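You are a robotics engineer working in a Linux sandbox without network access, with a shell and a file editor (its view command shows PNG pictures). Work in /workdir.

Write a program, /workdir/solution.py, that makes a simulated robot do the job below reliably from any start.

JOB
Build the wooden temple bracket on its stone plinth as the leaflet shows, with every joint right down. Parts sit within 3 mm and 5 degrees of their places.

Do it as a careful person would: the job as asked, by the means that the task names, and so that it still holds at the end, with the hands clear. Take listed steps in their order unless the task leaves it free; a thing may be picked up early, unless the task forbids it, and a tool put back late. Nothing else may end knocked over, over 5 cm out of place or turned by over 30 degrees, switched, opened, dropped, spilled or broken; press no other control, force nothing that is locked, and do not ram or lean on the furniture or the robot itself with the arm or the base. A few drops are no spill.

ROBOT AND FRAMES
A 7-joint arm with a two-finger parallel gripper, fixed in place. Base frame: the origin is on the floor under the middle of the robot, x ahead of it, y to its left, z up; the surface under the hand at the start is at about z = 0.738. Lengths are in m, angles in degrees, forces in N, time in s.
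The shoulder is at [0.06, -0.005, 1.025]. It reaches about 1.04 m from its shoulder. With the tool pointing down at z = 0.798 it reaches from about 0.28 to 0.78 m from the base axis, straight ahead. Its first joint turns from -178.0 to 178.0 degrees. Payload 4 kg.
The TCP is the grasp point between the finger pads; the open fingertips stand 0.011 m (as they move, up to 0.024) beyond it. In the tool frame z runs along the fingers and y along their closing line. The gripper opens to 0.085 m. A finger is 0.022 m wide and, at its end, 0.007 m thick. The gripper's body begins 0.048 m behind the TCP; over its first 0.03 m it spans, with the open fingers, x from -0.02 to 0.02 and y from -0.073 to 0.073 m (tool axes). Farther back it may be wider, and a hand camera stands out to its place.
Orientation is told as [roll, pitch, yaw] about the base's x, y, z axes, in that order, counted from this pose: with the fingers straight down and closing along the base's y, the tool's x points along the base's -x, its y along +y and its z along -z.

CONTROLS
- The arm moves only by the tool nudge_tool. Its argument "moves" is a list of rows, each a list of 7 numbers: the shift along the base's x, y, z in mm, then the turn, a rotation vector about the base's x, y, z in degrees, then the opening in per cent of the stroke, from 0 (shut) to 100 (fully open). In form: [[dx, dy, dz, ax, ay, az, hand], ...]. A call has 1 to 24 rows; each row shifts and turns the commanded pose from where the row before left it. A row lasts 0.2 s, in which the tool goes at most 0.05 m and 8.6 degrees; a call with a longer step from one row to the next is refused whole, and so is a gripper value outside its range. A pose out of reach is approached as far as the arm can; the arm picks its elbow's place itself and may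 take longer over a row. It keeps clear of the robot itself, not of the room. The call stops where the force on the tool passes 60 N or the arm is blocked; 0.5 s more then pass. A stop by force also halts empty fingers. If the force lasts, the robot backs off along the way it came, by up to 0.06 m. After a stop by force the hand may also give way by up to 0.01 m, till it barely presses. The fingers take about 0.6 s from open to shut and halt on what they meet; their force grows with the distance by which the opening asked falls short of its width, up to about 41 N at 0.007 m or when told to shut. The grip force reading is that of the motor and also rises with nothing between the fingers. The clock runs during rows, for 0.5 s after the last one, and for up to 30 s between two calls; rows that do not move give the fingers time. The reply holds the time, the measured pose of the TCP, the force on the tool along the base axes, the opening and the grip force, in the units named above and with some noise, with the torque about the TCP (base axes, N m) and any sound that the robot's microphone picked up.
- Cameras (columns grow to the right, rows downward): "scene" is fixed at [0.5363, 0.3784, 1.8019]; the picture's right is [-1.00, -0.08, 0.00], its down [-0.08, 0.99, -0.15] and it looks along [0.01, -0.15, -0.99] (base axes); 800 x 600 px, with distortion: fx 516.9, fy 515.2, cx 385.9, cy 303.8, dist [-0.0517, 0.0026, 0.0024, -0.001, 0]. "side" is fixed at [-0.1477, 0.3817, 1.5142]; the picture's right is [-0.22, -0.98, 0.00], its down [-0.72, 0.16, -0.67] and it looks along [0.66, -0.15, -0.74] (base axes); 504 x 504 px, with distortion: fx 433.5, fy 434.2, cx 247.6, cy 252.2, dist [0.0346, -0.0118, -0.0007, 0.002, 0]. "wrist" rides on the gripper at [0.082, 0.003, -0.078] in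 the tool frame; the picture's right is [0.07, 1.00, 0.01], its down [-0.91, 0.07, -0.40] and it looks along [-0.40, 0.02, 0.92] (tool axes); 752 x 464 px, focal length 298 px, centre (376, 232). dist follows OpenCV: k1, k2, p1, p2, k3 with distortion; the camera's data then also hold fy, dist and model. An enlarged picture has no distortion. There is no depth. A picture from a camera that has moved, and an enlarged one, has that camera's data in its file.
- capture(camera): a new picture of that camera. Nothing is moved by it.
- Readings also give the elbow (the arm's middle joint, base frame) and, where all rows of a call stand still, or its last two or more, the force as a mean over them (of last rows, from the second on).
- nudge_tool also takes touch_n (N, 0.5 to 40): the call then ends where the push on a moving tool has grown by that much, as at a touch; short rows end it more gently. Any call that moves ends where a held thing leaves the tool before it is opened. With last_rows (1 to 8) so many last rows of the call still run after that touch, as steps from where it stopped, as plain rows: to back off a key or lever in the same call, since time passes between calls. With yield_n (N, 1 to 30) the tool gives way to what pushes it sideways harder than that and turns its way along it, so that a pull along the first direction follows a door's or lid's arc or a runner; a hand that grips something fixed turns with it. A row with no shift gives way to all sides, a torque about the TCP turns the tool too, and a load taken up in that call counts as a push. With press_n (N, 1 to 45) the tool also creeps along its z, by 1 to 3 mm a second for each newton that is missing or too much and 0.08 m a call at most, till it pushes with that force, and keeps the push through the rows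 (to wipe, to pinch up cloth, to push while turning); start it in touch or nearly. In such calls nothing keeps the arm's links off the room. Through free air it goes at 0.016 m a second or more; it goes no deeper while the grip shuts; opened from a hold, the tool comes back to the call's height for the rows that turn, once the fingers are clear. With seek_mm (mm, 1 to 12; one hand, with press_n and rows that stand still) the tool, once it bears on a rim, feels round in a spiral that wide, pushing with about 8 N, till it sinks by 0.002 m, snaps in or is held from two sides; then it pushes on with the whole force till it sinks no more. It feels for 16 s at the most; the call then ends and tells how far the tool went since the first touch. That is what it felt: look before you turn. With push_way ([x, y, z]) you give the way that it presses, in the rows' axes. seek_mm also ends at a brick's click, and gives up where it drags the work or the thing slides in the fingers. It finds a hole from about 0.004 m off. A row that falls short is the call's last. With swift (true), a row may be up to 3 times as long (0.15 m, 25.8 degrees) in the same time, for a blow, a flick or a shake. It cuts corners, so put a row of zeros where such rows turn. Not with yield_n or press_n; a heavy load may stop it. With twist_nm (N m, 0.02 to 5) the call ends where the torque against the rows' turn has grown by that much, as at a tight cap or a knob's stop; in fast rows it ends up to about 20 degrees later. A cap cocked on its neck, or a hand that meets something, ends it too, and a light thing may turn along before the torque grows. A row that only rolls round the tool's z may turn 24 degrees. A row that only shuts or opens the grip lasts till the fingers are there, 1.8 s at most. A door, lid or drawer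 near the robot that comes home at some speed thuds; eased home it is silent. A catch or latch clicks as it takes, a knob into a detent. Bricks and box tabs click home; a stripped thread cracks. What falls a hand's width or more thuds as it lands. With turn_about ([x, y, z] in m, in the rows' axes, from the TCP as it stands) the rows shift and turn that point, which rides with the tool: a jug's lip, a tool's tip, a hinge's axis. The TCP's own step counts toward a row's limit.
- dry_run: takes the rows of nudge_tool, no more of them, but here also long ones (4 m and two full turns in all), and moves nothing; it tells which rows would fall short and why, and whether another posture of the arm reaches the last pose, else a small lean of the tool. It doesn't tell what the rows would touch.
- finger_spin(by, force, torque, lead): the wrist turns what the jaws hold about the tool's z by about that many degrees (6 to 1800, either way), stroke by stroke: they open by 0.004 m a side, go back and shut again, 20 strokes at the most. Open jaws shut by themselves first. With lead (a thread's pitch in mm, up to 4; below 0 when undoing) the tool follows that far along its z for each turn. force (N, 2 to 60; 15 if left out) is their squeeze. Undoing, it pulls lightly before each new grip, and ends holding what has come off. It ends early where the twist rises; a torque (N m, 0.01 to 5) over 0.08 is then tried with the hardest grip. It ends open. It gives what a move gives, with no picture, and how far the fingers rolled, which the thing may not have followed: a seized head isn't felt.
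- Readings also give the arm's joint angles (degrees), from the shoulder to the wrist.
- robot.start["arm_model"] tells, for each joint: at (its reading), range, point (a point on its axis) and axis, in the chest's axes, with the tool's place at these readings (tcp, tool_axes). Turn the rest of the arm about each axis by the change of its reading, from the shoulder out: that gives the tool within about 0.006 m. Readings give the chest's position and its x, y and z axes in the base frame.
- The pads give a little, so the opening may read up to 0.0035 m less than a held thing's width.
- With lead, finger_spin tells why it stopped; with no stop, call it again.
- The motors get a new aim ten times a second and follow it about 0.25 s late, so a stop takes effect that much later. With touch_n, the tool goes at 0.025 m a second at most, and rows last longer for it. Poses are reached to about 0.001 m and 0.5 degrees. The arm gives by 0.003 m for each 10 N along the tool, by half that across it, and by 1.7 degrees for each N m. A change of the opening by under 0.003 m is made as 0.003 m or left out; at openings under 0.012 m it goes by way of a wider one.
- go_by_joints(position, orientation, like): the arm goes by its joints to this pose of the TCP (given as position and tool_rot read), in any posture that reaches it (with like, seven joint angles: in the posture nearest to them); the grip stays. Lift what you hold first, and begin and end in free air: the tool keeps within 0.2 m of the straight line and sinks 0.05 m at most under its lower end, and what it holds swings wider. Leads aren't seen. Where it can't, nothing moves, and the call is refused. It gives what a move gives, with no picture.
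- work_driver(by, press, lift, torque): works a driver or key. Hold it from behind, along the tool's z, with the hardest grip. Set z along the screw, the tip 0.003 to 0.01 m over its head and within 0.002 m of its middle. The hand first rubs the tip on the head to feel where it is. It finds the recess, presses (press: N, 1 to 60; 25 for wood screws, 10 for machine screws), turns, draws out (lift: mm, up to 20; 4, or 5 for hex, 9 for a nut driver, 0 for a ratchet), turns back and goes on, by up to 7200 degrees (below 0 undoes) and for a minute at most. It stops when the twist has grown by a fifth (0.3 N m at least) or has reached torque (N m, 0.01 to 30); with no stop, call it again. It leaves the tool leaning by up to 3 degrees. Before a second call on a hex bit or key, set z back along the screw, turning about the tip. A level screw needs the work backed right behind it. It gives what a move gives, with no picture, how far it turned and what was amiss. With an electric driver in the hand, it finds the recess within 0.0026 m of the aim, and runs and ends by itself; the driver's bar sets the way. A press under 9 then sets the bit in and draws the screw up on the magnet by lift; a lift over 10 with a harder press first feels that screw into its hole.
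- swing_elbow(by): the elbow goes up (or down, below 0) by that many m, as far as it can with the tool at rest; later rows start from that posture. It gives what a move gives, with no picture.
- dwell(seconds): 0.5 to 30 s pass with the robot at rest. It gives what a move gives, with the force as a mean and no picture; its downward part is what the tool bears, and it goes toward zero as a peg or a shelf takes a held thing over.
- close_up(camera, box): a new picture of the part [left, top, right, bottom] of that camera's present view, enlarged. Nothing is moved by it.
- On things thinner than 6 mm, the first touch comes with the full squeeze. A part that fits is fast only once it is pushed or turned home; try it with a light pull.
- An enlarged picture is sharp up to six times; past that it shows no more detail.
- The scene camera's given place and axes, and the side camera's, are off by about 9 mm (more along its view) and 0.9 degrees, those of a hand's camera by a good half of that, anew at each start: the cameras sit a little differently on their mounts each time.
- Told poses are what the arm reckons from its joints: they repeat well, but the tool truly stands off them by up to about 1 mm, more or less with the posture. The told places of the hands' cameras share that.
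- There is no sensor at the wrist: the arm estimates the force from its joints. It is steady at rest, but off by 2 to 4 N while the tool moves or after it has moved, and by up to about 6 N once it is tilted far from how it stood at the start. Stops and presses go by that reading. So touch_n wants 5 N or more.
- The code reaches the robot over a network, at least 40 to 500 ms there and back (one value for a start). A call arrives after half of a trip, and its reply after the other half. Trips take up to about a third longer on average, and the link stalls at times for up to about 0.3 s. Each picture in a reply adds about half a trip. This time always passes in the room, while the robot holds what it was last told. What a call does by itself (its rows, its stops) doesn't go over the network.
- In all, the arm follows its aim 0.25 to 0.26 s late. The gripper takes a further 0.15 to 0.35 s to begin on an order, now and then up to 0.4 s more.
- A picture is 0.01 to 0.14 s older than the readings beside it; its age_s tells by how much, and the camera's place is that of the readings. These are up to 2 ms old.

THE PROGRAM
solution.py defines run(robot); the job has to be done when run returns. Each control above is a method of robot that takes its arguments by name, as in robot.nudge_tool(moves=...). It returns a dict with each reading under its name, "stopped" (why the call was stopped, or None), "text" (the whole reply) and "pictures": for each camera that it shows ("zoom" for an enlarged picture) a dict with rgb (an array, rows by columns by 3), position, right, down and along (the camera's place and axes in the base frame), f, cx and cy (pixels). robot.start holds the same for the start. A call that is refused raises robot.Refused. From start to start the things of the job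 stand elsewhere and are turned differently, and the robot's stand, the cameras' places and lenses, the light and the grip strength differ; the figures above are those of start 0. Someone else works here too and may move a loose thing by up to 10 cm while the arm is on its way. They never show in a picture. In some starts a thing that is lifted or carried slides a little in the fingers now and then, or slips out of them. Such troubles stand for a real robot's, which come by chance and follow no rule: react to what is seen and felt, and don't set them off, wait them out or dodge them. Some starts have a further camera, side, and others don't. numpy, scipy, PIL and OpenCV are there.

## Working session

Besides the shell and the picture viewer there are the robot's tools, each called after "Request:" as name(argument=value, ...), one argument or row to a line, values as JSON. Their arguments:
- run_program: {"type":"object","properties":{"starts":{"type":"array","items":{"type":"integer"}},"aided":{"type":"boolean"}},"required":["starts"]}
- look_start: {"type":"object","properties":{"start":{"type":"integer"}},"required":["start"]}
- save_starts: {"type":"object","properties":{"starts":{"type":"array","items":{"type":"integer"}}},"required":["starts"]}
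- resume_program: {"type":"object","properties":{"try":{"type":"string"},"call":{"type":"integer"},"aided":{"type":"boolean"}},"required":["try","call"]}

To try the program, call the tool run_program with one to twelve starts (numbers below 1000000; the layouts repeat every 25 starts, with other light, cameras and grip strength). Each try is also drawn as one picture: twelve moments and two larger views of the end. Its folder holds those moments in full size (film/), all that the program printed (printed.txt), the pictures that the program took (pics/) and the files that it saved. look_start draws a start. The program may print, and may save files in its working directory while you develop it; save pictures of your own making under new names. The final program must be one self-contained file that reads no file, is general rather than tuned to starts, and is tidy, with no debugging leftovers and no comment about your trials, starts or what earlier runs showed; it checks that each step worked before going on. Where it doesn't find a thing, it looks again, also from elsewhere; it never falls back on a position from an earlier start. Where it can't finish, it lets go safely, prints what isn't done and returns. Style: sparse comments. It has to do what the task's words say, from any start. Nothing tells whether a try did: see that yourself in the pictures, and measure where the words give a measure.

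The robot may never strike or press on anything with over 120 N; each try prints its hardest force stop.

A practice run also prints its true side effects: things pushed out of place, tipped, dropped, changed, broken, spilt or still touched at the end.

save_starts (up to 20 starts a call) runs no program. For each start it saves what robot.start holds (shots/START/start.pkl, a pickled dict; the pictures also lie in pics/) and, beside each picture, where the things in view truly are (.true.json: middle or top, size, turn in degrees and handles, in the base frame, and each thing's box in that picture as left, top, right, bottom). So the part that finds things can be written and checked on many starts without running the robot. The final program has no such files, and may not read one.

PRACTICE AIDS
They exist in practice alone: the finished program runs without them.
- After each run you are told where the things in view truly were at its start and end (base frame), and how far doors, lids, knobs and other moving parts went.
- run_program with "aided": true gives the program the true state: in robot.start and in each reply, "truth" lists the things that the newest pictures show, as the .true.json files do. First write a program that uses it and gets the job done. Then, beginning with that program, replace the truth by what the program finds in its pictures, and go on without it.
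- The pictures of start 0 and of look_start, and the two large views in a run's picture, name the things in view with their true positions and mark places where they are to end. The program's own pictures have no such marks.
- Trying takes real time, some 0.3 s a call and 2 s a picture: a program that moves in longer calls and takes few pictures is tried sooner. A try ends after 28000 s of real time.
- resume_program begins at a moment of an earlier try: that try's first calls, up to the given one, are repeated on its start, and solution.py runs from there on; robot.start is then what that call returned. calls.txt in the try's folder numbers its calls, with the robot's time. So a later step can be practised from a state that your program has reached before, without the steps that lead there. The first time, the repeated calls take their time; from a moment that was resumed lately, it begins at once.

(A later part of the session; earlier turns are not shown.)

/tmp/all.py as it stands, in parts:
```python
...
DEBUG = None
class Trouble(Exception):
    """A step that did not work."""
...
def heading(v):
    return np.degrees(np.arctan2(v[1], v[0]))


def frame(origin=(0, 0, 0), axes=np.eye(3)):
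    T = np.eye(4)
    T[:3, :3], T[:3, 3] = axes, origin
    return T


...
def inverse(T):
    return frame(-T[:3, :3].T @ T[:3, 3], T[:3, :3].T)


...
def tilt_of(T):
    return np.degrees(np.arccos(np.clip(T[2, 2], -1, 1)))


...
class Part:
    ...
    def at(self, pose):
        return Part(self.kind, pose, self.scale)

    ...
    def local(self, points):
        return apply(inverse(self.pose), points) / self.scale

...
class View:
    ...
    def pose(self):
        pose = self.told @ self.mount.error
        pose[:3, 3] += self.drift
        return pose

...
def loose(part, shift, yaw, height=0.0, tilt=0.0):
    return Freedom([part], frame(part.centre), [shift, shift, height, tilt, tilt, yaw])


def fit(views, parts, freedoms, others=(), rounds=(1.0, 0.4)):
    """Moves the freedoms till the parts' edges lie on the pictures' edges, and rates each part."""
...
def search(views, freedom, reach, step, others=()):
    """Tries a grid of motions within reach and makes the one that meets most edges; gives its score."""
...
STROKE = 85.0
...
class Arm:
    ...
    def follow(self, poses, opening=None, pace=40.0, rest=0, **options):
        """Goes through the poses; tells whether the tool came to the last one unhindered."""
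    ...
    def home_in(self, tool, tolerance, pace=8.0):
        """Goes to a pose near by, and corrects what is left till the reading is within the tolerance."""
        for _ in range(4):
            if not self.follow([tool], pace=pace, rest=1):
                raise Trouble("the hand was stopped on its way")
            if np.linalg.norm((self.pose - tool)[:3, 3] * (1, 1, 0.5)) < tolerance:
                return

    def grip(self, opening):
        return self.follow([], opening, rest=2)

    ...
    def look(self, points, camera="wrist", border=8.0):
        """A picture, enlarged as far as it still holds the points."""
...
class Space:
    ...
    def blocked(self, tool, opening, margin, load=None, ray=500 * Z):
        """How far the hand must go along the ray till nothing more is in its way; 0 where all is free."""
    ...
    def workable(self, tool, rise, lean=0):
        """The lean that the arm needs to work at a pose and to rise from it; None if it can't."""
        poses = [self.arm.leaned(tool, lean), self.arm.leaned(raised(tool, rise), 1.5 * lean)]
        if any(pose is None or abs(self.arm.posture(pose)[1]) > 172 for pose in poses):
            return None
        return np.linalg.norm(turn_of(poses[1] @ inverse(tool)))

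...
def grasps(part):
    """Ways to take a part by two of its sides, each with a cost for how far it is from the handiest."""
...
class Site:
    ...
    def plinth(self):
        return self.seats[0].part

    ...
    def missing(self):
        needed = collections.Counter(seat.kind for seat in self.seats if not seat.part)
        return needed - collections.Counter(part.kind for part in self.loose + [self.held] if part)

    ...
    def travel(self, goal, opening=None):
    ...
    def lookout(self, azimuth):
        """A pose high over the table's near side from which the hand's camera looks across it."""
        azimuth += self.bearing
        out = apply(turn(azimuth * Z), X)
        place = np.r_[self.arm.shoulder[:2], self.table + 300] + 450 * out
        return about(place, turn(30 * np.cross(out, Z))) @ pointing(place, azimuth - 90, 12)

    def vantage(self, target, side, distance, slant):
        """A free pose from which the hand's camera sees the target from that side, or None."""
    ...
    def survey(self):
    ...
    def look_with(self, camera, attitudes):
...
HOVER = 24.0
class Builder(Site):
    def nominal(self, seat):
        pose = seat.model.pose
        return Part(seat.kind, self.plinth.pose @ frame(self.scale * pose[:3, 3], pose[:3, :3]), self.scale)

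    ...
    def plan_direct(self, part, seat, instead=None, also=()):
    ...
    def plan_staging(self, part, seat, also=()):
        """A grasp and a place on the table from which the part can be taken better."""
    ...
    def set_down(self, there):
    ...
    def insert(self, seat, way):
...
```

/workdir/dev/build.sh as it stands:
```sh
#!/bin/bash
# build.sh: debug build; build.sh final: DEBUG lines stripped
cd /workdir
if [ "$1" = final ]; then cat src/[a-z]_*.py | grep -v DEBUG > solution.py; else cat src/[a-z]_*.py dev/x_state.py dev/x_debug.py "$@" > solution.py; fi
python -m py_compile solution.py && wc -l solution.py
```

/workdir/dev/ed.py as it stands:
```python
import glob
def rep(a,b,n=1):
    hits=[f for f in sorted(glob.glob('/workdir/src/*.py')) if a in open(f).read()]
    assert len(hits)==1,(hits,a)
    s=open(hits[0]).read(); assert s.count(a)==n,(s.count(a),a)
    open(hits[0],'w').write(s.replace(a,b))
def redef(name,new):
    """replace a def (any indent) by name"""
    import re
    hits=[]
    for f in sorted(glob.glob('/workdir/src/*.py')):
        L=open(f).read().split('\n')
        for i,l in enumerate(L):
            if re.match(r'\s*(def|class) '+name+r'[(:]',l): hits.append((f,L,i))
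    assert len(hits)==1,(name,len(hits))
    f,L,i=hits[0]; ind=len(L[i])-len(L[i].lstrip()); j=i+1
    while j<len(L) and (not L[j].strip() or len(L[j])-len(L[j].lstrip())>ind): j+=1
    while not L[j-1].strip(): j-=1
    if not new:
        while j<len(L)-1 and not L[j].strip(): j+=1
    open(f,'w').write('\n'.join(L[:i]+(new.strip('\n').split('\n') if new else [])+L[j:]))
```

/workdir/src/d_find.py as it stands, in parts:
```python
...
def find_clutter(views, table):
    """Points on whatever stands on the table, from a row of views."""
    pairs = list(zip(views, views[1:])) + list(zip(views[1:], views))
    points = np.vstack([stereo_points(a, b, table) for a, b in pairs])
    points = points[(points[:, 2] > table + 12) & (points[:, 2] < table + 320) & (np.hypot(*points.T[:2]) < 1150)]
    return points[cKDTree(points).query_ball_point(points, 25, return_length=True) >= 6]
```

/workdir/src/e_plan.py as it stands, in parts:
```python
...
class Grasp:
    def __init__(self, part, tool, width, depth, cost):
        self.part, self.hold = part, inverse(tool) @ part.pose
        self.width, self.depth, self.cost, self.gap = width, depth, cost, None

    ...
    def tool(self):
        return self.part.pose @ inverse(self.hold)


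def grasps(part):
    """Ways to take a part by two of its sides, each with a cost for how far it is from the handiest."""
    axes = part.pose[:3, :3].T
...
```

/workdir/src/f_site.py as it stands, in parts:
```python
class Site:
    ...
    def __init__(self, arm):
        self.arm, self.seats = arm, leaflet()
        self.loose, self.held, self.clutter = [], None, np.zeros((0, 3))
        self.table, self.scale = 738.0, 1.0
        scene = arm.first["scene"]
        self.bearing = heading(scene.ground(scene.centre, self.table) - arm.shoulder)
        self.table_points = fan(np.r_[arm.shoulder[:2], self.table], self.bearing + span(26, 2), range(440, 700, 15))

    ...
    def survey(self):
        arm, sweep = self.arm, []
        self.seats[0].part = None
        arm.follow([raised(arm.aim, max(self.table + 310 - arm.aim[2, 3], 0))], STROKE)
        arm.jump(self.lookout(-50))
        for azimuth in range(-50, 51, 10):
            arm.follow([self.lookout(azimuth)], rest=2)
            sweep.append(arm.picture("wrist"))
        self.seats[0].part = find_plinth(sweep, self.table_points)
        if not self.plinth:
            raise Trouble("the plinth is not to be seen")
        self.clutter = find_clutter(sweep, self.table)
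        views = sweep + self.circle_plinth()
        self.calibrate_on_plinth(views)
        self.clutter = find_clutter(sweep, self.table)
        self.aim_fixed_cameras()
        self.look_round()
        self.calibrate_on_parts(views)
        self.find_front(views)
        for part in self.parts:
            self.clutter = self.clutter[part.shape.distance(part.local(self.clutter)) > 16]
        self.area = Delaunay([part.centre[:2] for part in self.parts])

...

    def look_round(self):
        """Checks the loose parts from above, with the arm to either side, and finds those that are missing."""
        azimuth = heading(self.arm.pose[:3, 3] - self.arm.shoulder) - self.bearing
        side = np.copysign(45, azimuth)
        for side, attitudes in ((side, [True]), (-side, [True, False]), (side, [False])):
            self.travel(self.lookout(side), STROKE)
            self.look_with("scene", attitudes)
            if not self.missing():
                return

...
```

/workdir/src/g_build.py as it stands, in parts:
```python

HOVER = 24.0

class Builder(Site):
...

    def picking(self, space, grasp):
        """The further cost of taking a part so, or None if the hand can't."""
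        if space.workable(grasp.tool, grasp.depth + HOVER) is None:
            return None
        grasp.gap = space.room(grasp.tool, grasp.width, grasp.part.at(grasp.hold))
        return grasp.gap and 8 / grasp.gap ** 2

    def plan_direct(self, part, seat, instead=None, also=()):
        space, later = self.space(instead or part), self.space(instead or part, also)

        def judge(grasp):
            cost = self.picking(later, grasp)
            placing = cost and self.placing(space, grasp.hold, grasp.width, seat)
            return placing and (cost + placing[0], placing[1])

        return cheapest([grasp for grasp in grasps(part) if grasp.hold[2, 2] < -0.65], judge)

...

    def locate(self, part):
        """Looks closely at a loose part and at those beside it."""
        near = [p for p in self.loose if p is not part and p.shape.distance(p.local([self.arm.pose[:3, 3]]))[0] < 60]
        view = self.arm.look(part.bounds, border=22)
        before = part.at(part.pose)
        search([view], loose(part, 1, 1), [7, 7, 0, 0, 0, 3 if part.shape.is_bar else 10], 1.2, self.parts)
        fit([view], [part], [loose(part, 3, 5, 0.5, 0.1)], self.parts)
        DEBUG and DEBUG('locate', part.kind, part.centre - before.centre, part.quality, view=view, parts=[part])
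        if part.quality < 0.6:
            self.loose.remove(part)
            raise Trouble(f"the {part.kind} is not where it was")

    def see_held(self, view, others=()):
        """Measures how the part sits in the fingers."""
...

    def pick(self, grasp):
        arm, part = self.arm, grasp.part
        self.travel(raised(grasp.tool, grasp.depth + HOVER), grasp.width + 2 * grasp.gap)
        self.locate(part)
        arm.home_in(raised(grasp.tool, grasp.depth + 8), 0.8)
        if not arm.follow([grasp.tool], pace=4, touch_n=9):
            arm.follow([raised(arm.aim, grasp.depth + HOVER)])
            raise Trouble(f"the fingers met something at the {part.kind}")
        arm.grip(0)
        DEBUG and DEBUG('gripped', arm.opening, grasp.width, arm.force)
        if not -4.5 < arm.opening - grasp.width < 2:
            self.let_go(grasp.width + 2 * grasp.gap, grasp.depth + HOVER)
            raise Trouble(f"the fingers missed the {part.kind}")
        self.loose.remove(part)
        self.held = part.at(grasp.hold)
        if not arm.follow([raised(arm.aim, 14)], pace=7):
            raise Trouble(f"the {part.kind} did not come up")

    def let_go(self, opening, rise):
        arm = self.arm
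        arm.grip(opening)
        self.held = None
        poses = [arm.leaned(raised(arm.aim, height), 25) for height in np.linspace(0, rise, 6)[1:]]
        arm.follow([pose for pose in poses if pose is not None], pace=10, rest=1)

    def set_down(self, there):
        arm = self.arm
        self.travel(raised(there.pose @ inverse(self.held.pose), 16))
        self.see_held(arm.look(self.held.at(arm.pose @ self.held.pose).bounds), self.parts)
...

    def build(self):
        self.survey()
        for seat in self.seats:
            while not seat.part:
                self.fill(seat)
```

```bash
cd /workdir/dev && python - <<'E'
from ed import *
rep('''    points = points[(points[:, 2] > table + 12) & (points[:, 2] < table + 320) & (np.hypot(*points.T[:2]) < 1150)]
    return points[cKDTree(points).query_ball_point(points, 25, return_length=True) >= 6]
''','''    return crowded(points[(np.abs(points[:, 2] - table - 166) < 154) & (np.hypot(*points.T[:2]) < 1150)])


def crowded(points):
    return points[cKDTree(points).query_ball_point(points, 25, return_length=True) >= 6]
''')
rep('''            self.clutter = self.clutter[part.shape.distance(part.local(self.clutter)) > 16]
''','''            self.clutter = self.clutter[(np.abs(part.local(self.clutter)) > part.shape.high + (14, 14, 45)).any(1)]
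        self.clutter = crowded(self.clutter)
''')
redef('room','''
    def room(self, tool, width, load, ray):
        """The widest of a few gaps that the fingers can keep to a part here; None if there's no room."""
        for gap, margin in ((7, 3), (4.5, 2.5), (3, 1.5), (1.8, 0.5)):
            if not self.blocked(tool, width + 2 * gap, margin, load, ray):
                return gap
        return None
''')
rep("self.width, self.depth, self.cost, self.gap = width, depth, cost, None","self.width, self.depth, self.cost = width, depth, cost\n        self.gap, self.way = None, Z")
rep('''        return self.part.pose @ inverse(self.hold)
''','''        return self.part.pose @ inverse(self.hold)

    def backed(self, distance):
        return frame(distance * self.way) @ self.tool
''')
rep("HOVER = 24.0","HOVER, DRAW = 24.0, 130.0")
redef('picking','''
    def picking(self, space, grasp):
        """The further cost of taking a part so, or None if the hand can't. From under the eaves it draws it out."""
        tool, load = grasp.tool, grasp.part.at(grasp.hold)
        if space.workable(tool, grasp.depth + HOVER) is None:
            return None
        grasp.way, grasp.gap = Z, space.room(tool, grasp.width, load, 500 * Z)
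        if grasp.gap:
            return 8 / grasp.gap ** 2
        grasp.way = -tool[:3, 2]
        out = grasp.backed(DRAW)
        if grasp.way[2] > 0.9 or space.workable(out, 30) is None or space.blocked(out, grasp.width + 14, 3, load):
            return None
        grasp.gap = space.room(tool, grasp.width, load, DRAW * grasp.way)
        return grasp.gap and 3 + 8 / grasp.gap ** 2
''')
redef('locate','''
    def locate(self, part):
        """Looks closely at a loose part."""
        view = self.arm.look(part.bounds, border=22)
        twin, others = part.at(part.pose), [p for p in self.parts if p is not part]
        search([view], loose(twin, 1, 1), [7, 7, 0, 0, 0, 3 if part.shape.is_bar else 10], 1.2, others)
        fit([view], [twin], [loose(twin, 3, 5, 0.5, 0.1)], others)
        DEBUG and DEBUG('locate', part.kind, twin.centre - part.centre, twin.quality, view=view, parts=[twin])
        if twin.quality < 0.65:
            self.lose(part)
            raise Trouble(f"the {part.kind} is not where it was")
        part.pose = twin.pose
''')
redef('pick','''
    def pick(self, grasp):
        arm, part = self.arm, grasp.part
        hover = grasp.depth + HOVER
        clear = DRAW if grasp.way[2] < 1 else hover
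        self.travel(grasp.backed(clear), grasp.width + 2 * grasp.gap)
        try:
            if clear > hover:
                arm.home_in(grasp.backed(hover), 2, pace=15)
            self.locate(part)
            arm.home_in(grasp.backed(grasp.depth + 8), 0.8)
            if not arm.follow([grasp.tool], pace=4, touch_n=9):
                self.lose(part)
                raise Trouble(f"the fingers met something at the {part.kind}")
            arm.grip(0)
            DEBUG and DEBUG('gripped', arm.opening, grasp.width, arm.force)
            if not -4.5 < arm.opening - grasp.width < 2:
                arm.grip(max(arm.opening, grasp.width) + 2 * grasp.gap)
                self.lose(part)
                raise Trouble(f"the fingers missed the {part.kind}")
        except Trouble:
            arm.follow([grasp.backed(clear)], pace=15)
            raise
        self.loose.remove(part)
        self.held, self.width = part.at(grasp.hold), arm.opening
        if not arm.follow([grasp.backed(14)] + [grasp.backed(clear)] * (clear > hover), pace=7):
            raise Trouble(f"the {part.kind} did not come up")
''')
redef('fill','''
    def candidates(self, kind):
        return sorted((part for part in self.loose if part.kind == kind),
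                      key=lambda part: np.linalg.norm((part.centre - self.plinth.centre)[:2]))

    def make_room(self):
        """Moves those parts aside that the growing tower would shut in."""
        later = [seat for seat in self.seats if not seat.part]
        for k, seat in enumerate(later):
            also = [self.nominal(other) for other in later[:k]]
            for part in self.candidates(seat.kind)[sum(p.kind == seat.kind for p in also):][:1]:
                space = self.space(part, also)
                if not any(self.picking(space, grasp) and grasp.way[2] == 1 for grasp in grasps(part)):
                    _, grasp, there = self.plan_staging(part, seat, also)
                    DEBUG and DEBUG('=== make room', part.kind, part.centre, there and there.centre)
                    if grasp:
                        self.pick(grasp)
                        self.set_down(there)

    def fill(self, seat):
        if not self.candidates(seat.kind):
            raise Trouble(f"no {seat.kind} is to be seen")
        for part in self.candidates(seat.kind):
            cost, grasp, way = self.plan_direct(part, seat)
            DEBUG and DEBUG('=== plan', seat.kind, part.centre, cost, grasp and (grasp.gap, grasp.depth, 180 - tilt_of(grasp.hold), grasp.hold[:3, 3]))
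            if grasp:
                self.pick(grasp)
                return self.insert(seat, way)
            cost, grasp, there = self.plan_staging(part, seat)
            DEBUG and DEBUG('=== staging', cost, there and there.centre)
            if grasp:
                self.pick(grasp)
                return self.set_down(there)
        raise Trouble(f"the hand can't get at the {seat.kind}")

    def recover(self):
        arm = self.arm
        if self.held:
            arm.follow([], rest=4)
            DEBUG and DEBUG('opening', arm.opening, self.width, arm.pose[:3, 3])
            if arm.opening < 4:
                self.hints.append(arm.pose[:3, 3])
                self.held = None
            else:
                raise SystemError("held")
        self.find_missing()
''')
redef('build','''
    def build(self):
        failures = 0
        while failures < 5 and (seat := next((seat for seat in self.seats if not seat.part), None)):
            DEBUG and DEBUG('state', self)
            try:
                if self.area is None:
                    self.survey()
                    continue
                self.recover()
                if seat.kind == "column":
                    self.make_room()
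                self.fill(seat)
                failures *= not seat.part
            except (Trouble, self.arm.robot.Refused) as trouble:
                DEBUG and DEBUG('TROUBLE', seat.kind, trouble)
                failures += 1
        DEBUG and DEBUG('state', self)
        self.travel(self.lookout(45), STROKE)
        DEBUG and DEBUG('END', sum(not seat.part for seat in self.seats))
''')
rep('''        self.table, self.scale = 738.0, 1.0
''','''        self.table, self.scale, self.area = 738.0, 1.0, None
        self.hints = []
''')
rep('''    def look_round(self):''','''    def lose(self, part):
        self.loose.remove(part)
        self.hints.append(part.centre)

    def look_at(self, point):
        spot = np.r_[point[:2], self.table]
        for distance, slant in ((300, 10), (340, 25), (400, 35)):
            tool = self.vantage(spot, heading(self.arm.shoulder - spot), distance, slant)
            if tool is not None:
                self.travel(tool, STROKE)
                return self.look_with("wrist", [True, False])

    def find_missing(self):
        while self.hints:
            point = self.hints.pop()
            if self.missing():
                self.look_at(point)
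        if self.missing():
            self.look_round()

    def look_round(self):''')
E
cd ..; dev/build.sh
```

```text
1764 solution.py
```

Request:
run_program(
  starts=[0,1,2,3,4,5,6,7],
)

```text
start 0: the program ran to its end; ended at 96 s after 61 calls; force stops 0; side effects: wj rail green1 is still touched; picture: runs/015_start0/film.png
truly, at the start (base frame, m): stone plinth middle [0.566, 0.321, 0.762], turned 59.0 degrees; round column middle [0.723, 0.187, 0.768], turned 159.0 degrees; large cross block middle [0.667, 0.106, 0.753], turned 108.0 degrees; short blue arm middle [0.286, 0.387, 0.753], turned 133.0 degrees; short green arm middle [0.442, 0.225, 0.753], turned 170.0 degrees; grooved block middle [0.76, -0.074, 0.748], turned -116.0 degrees; grooved block middle [0.892, 0.253, 0.748], turned -167.0 degrees; grooved block middle [0.534, 0.147, 0.748], turned 135.0 degrees; grooved block middle [0.643, 0.009, 0.748], turned -23.0 degrees; small cross block middle [0.599, 0.155, 0.748], turned -57.0 degrees; long blue arm middle [0.289, 0.572, 0.753], turned -122.0 degrees; long green arm middle [0.417, 0.468, 0.753], turned 47.0 degrees; grooved block middle [0.75, 0.141, 0.748], turned 61.0 degrees; grooved block middle [0.756, 0.035, 0.748], turned -84.0 degrees; grooved block middle [0.875, 0.128, 0.748], turned -107.0 degrees; grooved block middle [0.716, 0.249, 0.748], turned 153.0 degrees
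truly, at the end (base frame, m): stone plinth middle [0.566, 0.321, 0.762], turned 59.0 degrees; round column middle [0.723, 0.187, 0.768], turned 159.0 degrees; large cross block middle [0.667, 0.106, 0.753], turned 108.0 degrees; short blue arm middle [0.286, 0.387, 0.753], turned 133.0 degrees; short green arm middle [0.442, 0.225, 0.753], turned 170.0 degrees; grooved block middle [0.76, -0.074, 0.748], turned -116.0 degrees; grooved block middle [0.892, 0.253, 0.748], turned -167.0 degrees; grooved block middle [0.534, 0.147, 0.748], turned 135.0 degrees; grooved block middle [0.643, 0.009, 0.748], turned -23.0 degrees; small cross block middle [0.599, 0.155, 0.748], turned -57.0 degrees; long blue arm middle [0.289, 0.572, 0.753], turned -122.0 degrees; long green arm middle [0.417, 0.468, 0.753], turned 47.0 degrees; grooved block middle [0.75, 0.141, 0.748], turned 61.0 degrees; grooved block middle [0.756, 0.035, 0.748], turned -84.0 degrees; grooved block middle [0.875, 0.128, 0.748], turned -107.0 degrees; grooved block middle [0.716, 0.249, 0.748], turned 153.0 degrees
[grasp.backed(clear)] * (clear > hover), pace=7):
                                           ~~~~~~~~~~~~~~~~~~~~~~^~~~~~~~~~~~~~~~~
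TypeError: can't multiply sequence by non-int of type 'numpy.bool'

start 1: the program ran to its end; ended at 94 s after 77 calls; force stops 0; side effects: wj column is still touched; picture: runs/015_start1/film.png
truly, at the start (base frame, m): stone plinth middle [0.581, 0.052, 0.758], turned -119.0 degrees; round column middle [0.686, -0.039, 0.765], turned 119.0 degrees; large cross block middle [0.387, -0.221, 0.749], turned -133.0 degrees; short blue arm middle [0.424, 0.153, 0.749], turned 112.0 degrees; short green arm middle [0.453, 0.269, 0.749], turned 110.0 degrees; grooved block middle [0.513, -0.097, 0.744], turned 104.0 degrees; grooved block middle [0.422, -0.323, 0.744], turned 147.0 degrees; grooved block middle [0.575, -0.11, 0.744], turned -149.0 degrees; grooved block middle [0.706, 0.012, 0.744], turned 41.0 degrees; small cross block middle [0.381, -0.072, 0.744], turned 36.0 degrees; long blue arm middle [0.608, 0.182, 0.749], turned -5.0 degrees; long green arm middle [0.589, 0.262, 0.749], turned -12.0 degrees; grooved block middle [0.618, -0.268, 0.744], turned 119.0 degrees; grooved block middle [0.712, 0.102, 0.744], turned -156.0 degrees; grooved block middle [0.621, -0.153, 0.744], turned -67.0 degrees; grooved block middle [0.53, -0.2, 0.744], turned -39.0 degrees
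truly, at the end (base frame, m): stone plinth middle [0.581, 0.052, 0.758], turned -119.0 degrees; round column middle [0.687, -0.039, 0.765], turned 119.0 degrees; large cross block middle [0.387, -0.221, 0.749], turned -133.0 degrees; short blue arm middle [0.424, 0.153, 0.749], turned 112.0 degrees; short green arm middle [0.453, 0.269, 0.749], turned 110.0 degrees; grooved block middle [0.513, -0.097, 0.744], turned 104.0 degrees; grooved block middle [0.422, -0.323, 0.744], turned 147.0 degrees; grooved block middle [0.575, -0.11, 0.744], turned -149.0 degrees; grooved block middle [0.706, 0.012, 0.744], turned 41.0 degrees; small cross block middle [0.381, -0.072, 0.744], turned 36.0 degrees; long blue arm middle [0.608, 0.182, 0.749], turned -5.0 degrees; long green arm middle [0.589, 0.262, 0.749], turned -12.0 degrees; grooved block middle [0.618, -0.268, 0.744], turned 119.0 degrees; grooved block middle [0.712, 0.102, 0.744], turned -156.0 degrees; grooved block middle [0.621, -0.153, 0.744], turned -67.0 degrees; grooved block middle [0.53, -0.2, 0.744], turned -39.0 degrees
[grasp.backed(clear)] * (clear > hover), pace=7):
                                           ~~~~~~~~~~~~~~~~~~~~~~^~~~~~~~~~~~~~~~~
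TypeError: can't multiply sequence by non-int of type 'numpy.bool'

start 2: the program ran to its end; ended at 92 s after 60 calls; force stops 0; side effects: wj rail green0 is still touched; picture: runs/015_start2/film.png
truly, at the start (base frame, m): stone plinth middle [0.512, 0.416, 0.757], turned -89.0 degrees; round column middle [0.622, 0.288, 0.764], turned -147.0 degrees; large cross block middle [0.447, 0.215, 0.748], turned 112.0 degrees; short blue arm middle [0.368, 0.294, 0.748], turned -49.0 degrees; short green arm middle [0.172, 0.475, 0.748], turned 0.0 degrees; grooved block middle [0.263, 0.393, 0.743], turned 48.0 degrees; grooved block middle [0.798, 0.152, 0.743], turned -163.0 degrees; grooved block middle [0.697, 0.384, 0.743], turned -60.0 degrees; grooved block middle [0.692, 0.322, 0.743], turned 93.0 degrees; small cross block middle [0.652, 0.201, 0.743], turned 117.0 degrees; long blue arm middle [0.372, 0.529, 0.748], turned -131.0 degrees; long green arm middle [0.356, 0.61, 0.748], turned 53.0 degrees; grooved block middle [0.696, 0.063, 0.743], turned -175.0 degrees; grooved block middle [0.742, 0.109, 0.743], turned 93.0 degrees; grooved block middle [0.524, 0.158, 0.743], turned -176.0 degrees; grooved block middle [0.633, 0.353, 0.743], turned -97.0 degrees
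truly, at the end (base frame, m): stone plinth middle [0.512, 0.416, 0.757], turned -89.0 degrees; round column middle [0.622, 0.288, 0.764], turned -147.0 degrees; large cross block middle [0.447, 0.215, 0.748], turned 112.0 degrees; short blue arm middle [0.368, 0.294, 0.748], turned -49.0 degrees; short green arm middle [0.172, 0.475, 0.748], turned 0.0 degrees; grooved block middle [0.263, 0.393, 0.743], turned 48.0 degrees; grooved block middle [0.798, 0.152, 0.743], turned -163.0 degrees; grooved block middle [0.697, 0.384, 0.743], turned -60.0 degrees; grooved block middle [0.692, 0.322, 0.743], turned 93.0 degrees; small cross block middle [0.652, 0.201, 0.743], turned 117.0 degrees; long blue arm middle [0.372, 0.529, 0.748], turned -131.0 degrees; long green arm middle [0.356, 0.61, 0.748], turned 53.0 degrees; grooved block middle [0.696, 0.063, 0.743], turned -175.0 degrees; grooved block middle [0.742, 0.109, 0.743], turned 93.0 degrees; grooved block middle [0.524, 0.158, 0.743], turned -176.0 degrees; grooved block middle [0.633, 0.353, 0.743], turned -97.0 degrees
[grasp.backed(clear)] * (clear > hover), pace=7):
                                           ~~~~~~~~~~~~~~~~~~~~~~^~~~~~~~~~~~~~~~~
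TypeError: can't multiply sequence by non-int of type 'numpy.bool'

start 3: the program ran to its end; ended at 93 s after 61 calls; force stops 0; side effects: wj column is still touched; picture: runs/015_start3/film.png
truly, at the start (base frame, m): stone plinth middle [0.56, 0.227, 0.773], turned -49.0 degrees; round column middle [0.637, 0.137, 0.781], turned 164.0 degrees; large cross block middle [0.824, 0.167, 0.763], turned -7.0 degrees; short blue arm middle [0.308, 0.316, 0.763], turned -38.0 degrees; short green arm middle [0.463, 0.11, 0.763], turned 120.0 degrees; grooved block middle [0.707, -0.034, 0.758], turned -171.0 degrees; grooved block middle [0.785, -0.033, 0.758], turned 46.0 degrees; grooved block middle [0.832, -0.061, 0.758], turned 39.0 degrees; grooved block middle [0.679, 0.377, 0.758], turned 77.0 degrees; small cross block middle [0.804, 0.084, 0.758], turned 10.0 degrees; long blue arm middle [0.563, 0.365, 0.763], turned 35.0 degrees; long green arm middle [0.529, 0.438, 0.763], turned -127.0 degrees; grooved block middle [0.681, 0.184, 0.758], turned 64.0 degrees; grooved block middle [0.708, 0.323, 0.758], turned 102.0 degrees; grooved block middle [0.629, -0.063, 0.758], turned 120.0 degrees; grooved block middle [0.578, 0.012, 0.758], turned -157.0 degrees
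truly, at the end (base frame, m): stone plinth middle [0.56, 0.227, 0.773], turned -49.0 degrees; round column middle [0.638, 0.137, 0.781], turned 164.0 degrees; large cross block middle [0.824, 0.167, 0.763], turned -7.0 degrees; short blue arm middle [0.308, 0.316, 0.763], turned -38.0 degrees; short green arm middle [0.463, 0.11, 0.763], turned 120.0 degrees; grooved block middle [0.707, -0.034, 0.758], turned -171.0 degrees; grooved block middle [0.785, -0.033, 0.758], turned 46.0 degrees; grooved block middle [0.832, -0.061, 0.758], turned 39.0 degrees; grooved block middle [0.679, 0.377, 0.758], turned 77.0 degrees; small cross block middle [0.804, 0.084, 0.758], turned 10.0 degrees; long blue arm middle [0.563, 0.365, 0.763], turned 35.0 degrees; long green arm middle [0.529, 0.438, 0.763], turned -127.0 degrees; grooved block middle [0.681, 0.184, 0.758], turned 64.0 degrees; grooved block middle [0.708, 0.323, 0.758], turned 102.0 degrees; grooved block middle [0.629, -0.063, 0.758], turned 120.0 degrees; grooved block middle [0.578, 0.012, 0.758], turned -157.0 degrees
[grasp.backed(clear)] * (clear > hover), pace=7):
                                           ~~~~~~~~~~~~~~~~~~~~~~^~~~~~~~~~~~~~~~~
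TypeError: can't multiply sequence by non-int of type 'numpy.bool'

start 4: the program ran to its end; ended at 96 s after 71 calls; force stops 0; side effects: wj column is still touched; picture: runs/015_start4/film.png
truly, at the start (base frame, m): stone plinth middle [0.516, 0.271, 0.764], turned -161.0 degrees; round column middle [0.62, 0.417, 0.771], turned -22.0 degrees; large cross block middle [0.69, 0.15, 0.755], turned -64.0 degrees; short blue arm middle [0.208, 0.548, 0.755], turned -56.0 degrees; short green arm middle [0.309, 0.431, 0.755], turned -40.0 degrees; grooved block middle [0.779, 0.345, 0.749], turned -92.0 degrees; grooved block middle [0.368, 0.356, 0.749], turned 104.0 degrees; grooved block middle [0.67, 0.039, 0.749], turned 175.0 degrees; grooved block middle [0.627, 0.106, 0.749], turned 110.0 degrees; small cross block middle [0.494, 0.381, 0.749], turned 103.0 degrees; long blue arm middle [0.524, 0.498, 0.755], turned -133.0 degrees; long green arm middle [0.435, 0.485, 0.755], turned 49.0 degrees; grooved block middle [0.617, 0.311, 0.749], turned -171.0 degrees; grooved block middle [0.811, 0.079, 0.749], turned -161.0 degrees; grooved block middle [0.699, 0.418, 0.749], turned -154.0 degrees; grooved block middle [0.763, 0.225, 0.749], turned 86.0 degrees
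truly, at the end (base frame, m): stone plinth middle [0.516, 0.271, 0.764], turned -161.0 degrees; round column middle [0.62, 0.417, 0.771], turned -22.0 degrees; large cross block middle [0.69, 0.15, 0.755], turned -64.0 degrees; short blue arm middle [0.208, 0.548, 0.755], turned -56.0 degrees; short green arm middle [0.309, 0.431, 0.755], turned -40.0 degrees; grooved block middle [0.779, 0.345, 0.749], turned -92.0 degrees; grooved block middle [0.368, 0.356, 0.749], turned 104.0 degrees; grooved block middle [0.67, 0.039, 0.749], turned 175.0 degrees; grooved block middle [0.627, 0.106, 0.749], turned 110.0 degrees; small cross block middle [0.494, 0.381, 0.749], turned 103.0 degrees; long blue arm middle [0.524, 0.498, 0.755], turned -133.0 degrees; long green arm middle [0.435, 0.485, 0.755], turned 49.0 degrees; grooved block middle [0.617, 0.311, 0.749], turned -171.0 degrees; grooved block middle [0.811, 0.079, 0.749], turned -161.0 degrees; grooved block middle [0.699, 0.418, 0.749], turned -154.0 degrees; grooved block middle [0.763, 0.225, 0.749], turned 86.0 degrees
[grasp.backed(clear)] * (clear > hover), pace=7):
                                           ~~~~~~~~~~~~~~~~~~~~~~^~~~~~~~~~~~~~~~~
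TypeError: can't multiply sequence by non-int of type 'numpy.bool'

start 5: the program ran to its end; ended at 106 s after 59 calls; force stops 0; side effects: wj column is still touched; picture: runs/015_start5/film.png
truly, at the start (base frame, m): stone plinth middle [0.558, 0.377, 0.775], turned -14.0 degrees; round column middle [0.614, 0.115, 0.783], turned 0.0 degrees; large cross block middle [0.718, 0.352, 0.766], turned 37.0 degrees; short blue arm middle [0.352, 0.319, 0.766], turned 140.0 degrees; short green arm middle [0.169, 0.378, 0.766], turned 150.0 degrees; grooved block middle [0.398, 0.229, 0.76], turned 123.0 degrees; grooved block middle [0.693, 0.124, 0.76], turned -49.0 degrees; grooved block middle [0.679, 0.057, 0.76], turned -47.0 degrees; grooved block middle [0.526, 0.083, 0.76], turned 26.0 degrees; small cross block middle [0.547, 0.198, 0.76], turned 80.0 degrees; long blue arm middle [0.336, 0.515, 0.766], turned 57.0 degrees; long green arm middle [0.23, 0.566, 0.766], turned 45.0 degrees; grooved block middle [0.752, 0.212, 0.76], turned 114.0 degrees; grooved block middle [0.474, 0.218, 0.76], turned -78.0 degrees; grooved block middle [0.791, 0.101, 0.76], turned 28.0 degrees; grooved block middle [0.651, 0.278, 0.76], turned -63.0 degrees
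truly, at the end (base frame, m): stone plinth middle [0.558, 0.377, 0.775], turned -14.0 degrees; round column middle [0.615, 0.115, 0.783], turned 0.0 degrees; large cross block middle [0.718, 0.352, 0.766], turned 37.0 degrees; short blue arm middle [0.352, 0.319, 0.766], turned 140.0 degrees; short green arm middle [0.169, 0.378, 0.766], turned 150.0 degrees; grooved block middle [0.398, 0.229, 0.76], turned 123.0 degrees; grooved block middle [0.693, 0.124, 0.76], turned -49.0 degrees; grooved block middle [0.679, 0.057, 0.76], turned -47.0 degrees; grooved block middle [0.526, 0.083, 0.76], turned 26.0 degrees; small cross block middle [0.547, 0.198, 0.76], turned 80.0 degrees; long blue arm middle [0.336, 0.515, 0.766], turned 57.0 degrees; long green arm middle [0.23, 0.566, 0.766], turned 45.0 degrees; grooved block middle [0.752, 0.212, 0.76], turned 114.0 degrees; grooved block middle [0.474, 0.218, 0.76], turned -78.0 degrees; grooved block middle [0.791, 0.101, 0.76], turned 28.0 degrees; grooved block middle [0.651, 0.278, 0.76], turned -63.0 degrees
[grasp.backed(clear)] * (clear > hover), pace=7):
                                           ~~~~~~~~~~~~~~~~~~~~~~^~~~~~~~~~~~~~~~~
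TypeError: can't multiply sequence by non-int of type 'numpy.bool'

start 6: the program ran to its end; ended at 102 s after 62 calls; force stops 0; side effects: wj column is still touched; picture: runs/015_start6/film.png
truly, at the start (base frame, m): stone plinth middle [0.645, 0.318, 0.765], turned -49.0 degrees; round column middle [0.468, 0.193, 0.772], turned -144.0 degrees; large cross block middle [0.56, 0.212, 0.756], turned 75.0 degrees; short blue arm middle [0.322, 0.258, 0.756], turned -33.0 degrees; short green arm middle [0.208, 0.377, 0.756], turned -42.0 degrees; grooved block middle [0.444, 0.312, 0.751], turned 179.0 degrees; grooved block middle [0.732, -0.038, 0.751], turned -3.0 degrees; grooved block middle [0.686, 0.063, 0.751], turned -21.0 degrees; grooved block middle [0.542, 0.082, 0.751], turned 153.0 degrees; small cross block middle [0.496, 0.128, 0.751], turned -71.0 degrees; long blue arm middle [0.386, 0.574, 0.756], turned -140.0 degrees; long green arm middle [0.355, 0.319, 0.756], turned -39.0 degrees; grooved block middle [0.776, -0.064, 0.751], turned -122.0 degrees; grooved block middle [0.728, 0.15, 0.751], turned 133.0 degrees; grooved block middle [0.733, -0.116, 0.751], turned 62.0 degrees; grooved block middle [0.895, 0.239, 0.751], turned 101.0 degrees
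truly, at the end (base frame, m): stone plinth middle [0.645, 0.318, 0.765], turned -49.0 degrees; round column middle [0.468, 0.193, 0.772], turned -144.0 degrees; large cross block middle [0.56, 0.212, 0.756], turned 75.0 degrees; short blue arm middle [0.322, 0.258, 0.756], turned -33.0 degrees; short green arm middle [0.208, 0.377, 0.756], turned -42.0 degrees; grooved block middle [0.444, 0.312, 0.751], turned 179.0 degrees; grooved block middle [0.732, -0.038, 0.751], turned -3.0 degrees; grooved block middle [0.686, 0.063, 0.751], turned -21.0 degrees; grooved block middle [0.542, 0.082, 0.751], turned 153.0 degrees; small cross block middle [0.496, 0.128, 0.751], turned -71.0 degrees; long blue arm middle [0.386, 0.574, 0.756], turned -140.0 degrees; long green arm middle [0.355, 0.319, 0.756], turned -39.0 degrees; grooved block middle [0.776, -0.064, 0.751], turned -122.0 degrees; grooved block middle [0.728, 0.15, 0.751], turned 133.0 degrees; grooved block middle [0.733, -0.116, 0.751], turned 62.0 degrees; grooved block middle [0.895, 0.239, 0.751], turned 101.0 degrees
[grasp.backed(clear)] * (clear > hover), pace=7):
                                           ~~~~~~~~~~~~~~~~~~~~~~^~~~~~~~~~~~~~~~~
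TypeError: can't multiply sequence by non-int of type 'numpy.bool'

start 7: the program ran to its end; ended at 102 s after 61 calls; force stops 0; side effects: wj column is still touched; picture: runs/015_start7/film.png
truly, at the start (base frame, m): stone plinth middle [0.622, 0.314, 0.755], turned -18.0 degrees; round column middle [0.503, 0.174, 0.761], turned 168.0 degrees; large cross block middle [0.788, 0.16, 0.746], turned 114.0 degrees; short blue arm middle [0.351, 0.244, 0.746], turned -49.0 degrees; short green arm middle [0.253, 0.373, 0.746], turned -73.0 degrees; grooved block middle [0.845, 0.269, 0.741], turned 14.0 degrees; grooved block middle [0.793, -0.038, 0.741], turned 157.0 degrees; grooved block middle [0.866, 0.088, 0.741], turned 80.0 degrees; grooved block middle [0.601, 0.054, 0.741], turned -131.0 degrees; small cross block middle [0.505, 0.291, 0.741], turned -64.0 degrees; long blue arm middle [0.343, 0.546, 0.746], turned -137.0 degrees; long green arm middle [0.299, 0.562, 0.746], turned 38.0 degrees; grooved block middle [0.646, 0.124, 0.741], turned -69.0 degrees; grooved block middle [0.735, 0.251, 0.741], turned 22.0 degrees; grooved block middle [0.66, 0.015, 0.741], turned -42.0 degrees; grooved block middle [0.648, 0.185, 0.741], turned -173.0 degrees
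truly, at the end (base frame, m): stone plinth middle [0.622, 0.314, 0.755], turned -18.0 degrees; round column middle [0.503, 0.174, 0.761], turned 168.0 degrees; large cross block middle [0.788, 0.16, 0.746], turned 114.0 degrees; short blue arm middle [0.351, 0.244, 0.746], turned -49.0 degrees; short green arm middle [0.253, 0.373, 0.746], turned -73.0 degrees; grooved block middle [0.845, 0.269, 0.741], turned 14.0 degrees; grooved block middle [0.793, -0.038, 0.741], turned 157.0 degrees; grooved block middle [0.866, 0.088, 0.741], turned 80.0 degrees; grooved block middle [0.601, 0.054, 0.741], turned -131.0 degrees; small cross block middle [0.505, 0.291, 0.741], turned -64.0 degrees; long blue arm middle [0.343, 0.546, 0.746], turned -137.0 degrees; long green arm middle [0.299, 0.562, 0.746], turned 38.0 degrees; grooved block middle [0.646, 0.124, 0.741], turned -69.0 degrees; grooved block middle [0.735, 0.251, 0.741], turned 22.0 degrees; grooved block middle [0.66, 0.015, 0.741], turned -42.0 degrees; grooved block middle [0.648, 0.185, 0.741], turned -173.0 degrees
[grasp.backed(clear)] * (clear > hover), pace=7):
                                           ~~~~~~~~~~~~~~~~~~~~~~^~~~~~~~~~~~~~~~~
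TypeError: can't multiply sequence by non-int of type 'numpy.bool'
```

```bash
cd /workdir/dev && python - <<'E'
from ed import *
rep("if not arm.follow([grasp.backed(14)] + [grasp.backed(clear)] * (clear > hover), pace=7):","if not arm.follow([grasp.backed(clear if clear > hover else 14)], pace=7):")
E
cd ..; dev/build.sh; for i in 0 1 2 3 4 5 6 7; do grep -v found runs/015_start$i/debug.txt | cut -c1-170; done
```

```text
1764 solution.py
 40   52   44 plinth 14 0.66 0.76
 55   64   69 calibrated 738.17 0.97 [0.52 0.54 0.55 0.57 0.57 0.58 0.65 0.65 0.72 0.72 0.78 0.78 0.82 0.83 0.85 0.86 0.87 0.88 0.89] Counter()
 55   64   69 plaque [1. 0. 0. 0.]
 55   64   83 === make room green beam [492.08 379.05 747.88] [385.94 281.63 747.88]
 58   91   92 locate green beam [-0.2   0.18  0.35] 1.00
 61   96   94 gripped 17.20 17.48 [-2.  -0.6  0.1]
 61   96   94 CRASH Traceback (most recent call last):
  File "solution.py", line 1760, in run
    _run(_spy)
    ~~~~^^^^^^
  File "solution.py", line 1684, in run
    Builder(Arm(robot)).build()
    ~~~~~~~~~~~~~~~~~~~~~~~~~^^
  File "solution.py", line 1672, in build
    self.make_room()
    ~~~~~~~~~~~~~~^^
  File "solution.py", line 1631, in make_room
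    self.pick(grasp)
    ~~~~~~~~~^^^^^^^
  File "solution.py", line 1542, in pick
    if not arm.follow([grasp.backed(14)] + [grasp.backed(clear)] * (clear > hover), pace=7):
                                           ~~~~~~~~~~~~~~~~~~~~~~^~~~~~~~~~~~~~~~~
TypeError: can't multiply sequence by non-int of type 'numpy.bool'

 40   49   38 plinth 13 0.65 0.47
 71   75   84 calibrated 734.25 0.99 [0.68 0.68 0.71 0.72 0.74 0.75 0.75 0.77 0.79 0.8  0.82 0.83 0.85 0.87 0.89 0.9  0.9  0.91 0.95] Counter()
 71   75   84 plaque [0. 0. 1. 0.]
 71   75   85 === plan column [685.85 -39.5  764.86] 0.28 (7 23.70 15.00 [-9.39  0.   51.87])
 74   89   91 locate column [0.62 0.4  0.16] 0.99
 77   94   94 gripped 37.50 37.52 [1.2 2.  1.7]
 77   94   94 CRASH Traceback (most recent call last):
  File "solution.py", line 1760, in run
    _run(_spy)
    ~~~~^^^^^^
  File "solution.py", line 1684, in run
    Builder(Arm(robot)).build()
    ~~~~~~~~~~~~~~~~~~~~~~~~~^^
  File "solution.py", line 1673, in build
    self.fill(seat)
    ~~~~~~~~~^^^^^^
  File "solution.py", line 1641, in fill
    self.pick(grasp)
    ~~~~~~~~~^^^^^^^
  File "solution.py", line 1542, in pick
    if not arm.follow([grasp.backed(14)] + [grasp.backed(clear)] * (clear > hover), pace=7):
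                                           ~~~~~~~~~~~~~~~~~~~~~~^~~~~~~~~~~~~~~~~
TypeError: can't multiply sequence by non-int of type 'numpy.bool'

 40   54   46 plinth 13 0.71 0.66
 54   67   74 calibrated 733.67 0.98 [0.61 0.67 0.69 0.7  0.71 0.72 0.73 0.75 0.78 0.8  0.84 0.85 0.87 0.88 0.88 0.9  0.9  0.92 0.94] Counter()
 54   67   74 plaque [0. 0. 0. 1.]
 54   67   78 === make room green beam [389.16 470.02 743.43] [332.57 396.44 743.43]
 57   87   84 locate green beam [0.32 0.18 0.13] 1.00
 60   92   86 gripped 17.60 17.57 [ 0.   0.  -0.2]
 60   92   86 CRASH Traceback (most recent call last):
  File "solution.py", line 1760, in run
    _run(_spy)
    ~~~~^^^^^^
  File "solution.py", line 1684, in run
    Builder(Arm(robot)).build()
    ~~~~~~~~~~~~~~~~~~~~~~~~~^^
  File "solution.py", line 1672, in build
    self.make_room()
    ~~~~~~~~~~~~~~^^
  File "solution.py", line 1631, in make_room
    self.pick(grasp)
    ~~~~~~~~~^^^^^^^
  File "solution.py", line 1542, in pick
    if not arm.follow([grasp.backed(14)] + [grasp.backed(clear)] * (clear > hover), pace=7):
                                           ~~~~~~~~~~~~~~~~~~~~~~^~~~~~~~~~~~~~~~~
TypeError: can't multiply sequence by non-int of type 'numpy.bool'

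 40   60   46 plinth 13 0.77 0.60
 56   73   77 calibrated 747.24 1.08 [0.67 0.69 0.69 0.71 0.78 0.81 0.81 0.83 0.86 0.87 0.88 0.88 0.9  0.91 0.92 0.92 0.93 0.94 0.96] Counter()
 56   73   77 plaque [0. 0. 0. 1.]
 56   73   78 === plan column [637.27 136.22 780.71] 0.25 (7 25.91 15.00 [-10.06  -0.    53.9 ])
 58   87   82 locate column [ 0.13 -0.11 -0.08] 1.00
 61   92   85 gripped 40.70 41.03 [2.4 0.6 0.6]
 61   92   85 CRASH Traceback (most recent call last):
  File "solution.py", line 1760, in run
    _run(_spy)
    ~~~~^^^^^^
  File "solution.py", line 1684, in run
    Builder(Arm(robot)).build()
    ~~~~~~~~~~~~~~~~~~~~~~~~~^^
  File "solution.py", line 1673, in build
    self.fill(seat)
    ~~~~~~~~~^^^^^^
  File "solution.py", line 1641, in fill
    self.pick(grasp)
    ~~~~~~~~~^^^^^^^
  File "solution.py", line 1542, in pick
    if not arm.follow([grasp.backed(14)] + [grasp.backed(clear)] * (clear > hover), pace=7):
                                           ~~~~~~~~~~~~~~~~~~~~~~^~~~~~~~~~~~~~~~~
TypeError: can't multiply sequence by non-int of type 'numpy.bool'

 39   51   38 plinth 12 0.66 0.56
 64   76   77 calibrated 739.35 1.02 [0.54 0.68 0.75 0.79 0.79 0.8  0.81 0.83 0.84 0.85 0.86 0.86 0.87 0.88 0.88 0.89 0.9  0.9  0.95] Counter()
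 64   76   77 plaque [0. 0. 1. 0.]
 64   76   78 === plan column [620.05 417.04 770.86] 0.29 (7 24.39 15.00 [-9.6   0.   52.51])
 67   90   83 locate column [-0.22  0.08 -0.2 ] 0.99
 71   96   87 gripped 38.10 38.62 [0.2 0.5 0.1]
 71   96   87 CRASH Traceback (most recent call last):
  File "solution.py", line 1760, in run
    _run(_spy)
    ~~~~^^^^^^
  File "solution.py", line 1684, in run
    Builder(Arm(robot)).build()
    ~~~~~~~~~~~~~~~~~~~~~~~~~^^
  File "solution.py", line 1673, in build
    self.fill(seat)
    ~~~~~~~~~^^^^^^
  File "solution.py", line 1641, in fill
    self.pick(grasp)
    ~~~~~~~~~^^^^^^^
  File "solution.py", line 1542, in pick
    if not arm.follow([grasp.backed(14)] + [grasp.backed(clear)] * (clear > hover), pace=7):
                                           ~~~~~~~~~~~~~~~~~~~~~~^~~~~~~~~~~~~~~~~
TypeError: can't multiply sequence by non-int of type 'numpy.bool'

 41   71   47 plinth 13 0.73 0.58
 54   84   78 calibrated 750.40 1.09 [0.57 0.78 0.78 0.82 0.83 0.83 0.83 0.84 0.86 0.86 0.88 0.88 0.89 0.89 0.89 0.89 0.92 0.92 0.95] Counter()
 54   84   78 plaque [0. 0. 0. 1.]
 54   84   78 === plan column [615.14 114.53 784.04] 0.27 (7 26.05 15.00 [-10.1    0.    54.02])
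 56   99   83 locate column [0.36 0.04 0.11] 1.00
 59  106   86 gripped 41.10 41.24 [ 0.  -1.3  0.6]
 59  106   86 CRASH Traceback (most recent call last):
  File "solution.py", line 1760, in run
    _run(_spy)
    ~~~~^^^^^^
  File "solution.py", line 1684, in run
    Builder(Arm(robot)).build()
    ~~~~~~~~~~~~~~~~~~~~~~~~~^^
  File "solution.py", line 1673, in build
    self.fill(seat)
    ~~~~~~~~~^^^^^^
  File "solution.py", line 1641, in fill
    self.pick(grasp)
    ~~~~~~~~~^^^^^^^
  File "solution.py", line 1542, in pick
    if not arm.follow([grasp.backed(14)] + [grasp.backed(clear)] * (clear > hover), pace=7):
                                           ~~~~~~~~~~~~~~~~~~~~~~^~~~~~~~~~~~~~~~~
TypeError: can't multiply sequence by non-int of type 'numpy.bool'

 40   63   48 plinth 14 0.76 0.72
 57   77   83 calibrated 741.31 0.99 [0.69 0.71 0.73 0.76 0.76 0.77 0.8  0.82 0.84 0.87 0.88 0.89 0.89 0.9  0.9  0.9  0.91 0.93 0.94] Counter()
 57   77   83 plaque [0. 0. 0. 1.]
 57   77   83 === plan column [468.04 193.41 771.98] 0.24 (7 23.74 15.00 [-9.41  0.   51.91])
 59   95   88 locate column [ 0.55  0.34 -0.  ] 0.98
 62  102   90 gripped 37.50 37.59 [-0.4 -0.7  3.3]
 62  102   90 CRASH Traceback (most recent call last):
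  File "solution.py", line 1760, in run
    _run(_spy)
    ~~~~^^^^^^
  File "solution.py", line 1684, in run
    Builder(Arm(robot)).build()
    ~~~~~~~~~~~~~~~~~~~~~~~~~^^
  File "solution.py", line 1673, in build
    self.fill(seat)
    ~~~~~~~~~^^^^^^
  File "solution.py", line 1641, in fill
    self.pick(grasp)
    ~~~~~~~~~^^^^^^^
  File "solution.py", line 1542, in pick
    if not arm.follow([grasp.backed(14)] + [grasp.backed(clear)] * (clear > hover), pace=7):
                                           ~~~~~~~~~~~~~~~~~~~~~~^~~~~~~~~~~~~~~~~
TypeError: can't multiply sequence by non-int of type 'numpy.bool'

 41   65   50 plinth 13 0.68 0.83
 56   79   81 calibrated 731.30 0.95 [0.71 0.72 0.75 0.76 0.76 0.77 0.79 0.79 0.82 0.85 0.86 0.87 0.88 0.91 0.92 0.93 0.95 0.95 0.96] Counter()
 56   79   81 plaque [0. 0. 0. 1.]
 56   79   81 === plan column [502.54 173.21 760.73] 0.28 (7 22.78 15.00 [-9.12  0.   51.01])
 58   96   86 locate column [0.05 0.45 0.29] 0.99
 61  102   88 gripped 35.80 36.07 [0.9 0.8 3.3]
 61  102   88 CRASH Traceback (most recent call last):
  File "solution.py", line 1760, in run
    _run(_spy)
    ~~~~^^^^^^
  File "solution.py", line 1684, in run
    Builder(Arm(robot)).build()
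    ~~~~~~~~~~~~~~~~~~~~~~~~~^^
  File "solution.py", line 1673, in build
    self.fill(seat)
    ~~~~~~~~~^^^^^^
  File "solution.py", line 1641, in fill
    self.pick(grasp)
    ~~~~~~~~~^^^^^^^
  File "solution.py", line 1542, in pick
    if not arm.follow([grasp.backed(14)] + [grasp.backed(clear)] * (clear > hover), pace=7):
                                           ~~~~~~~~~~~~~~~~~~~~~~^~~~~~~~~~~~~~~~~
TypeError: can't multiply sequence by non-int of type 'numpy.bool'
```

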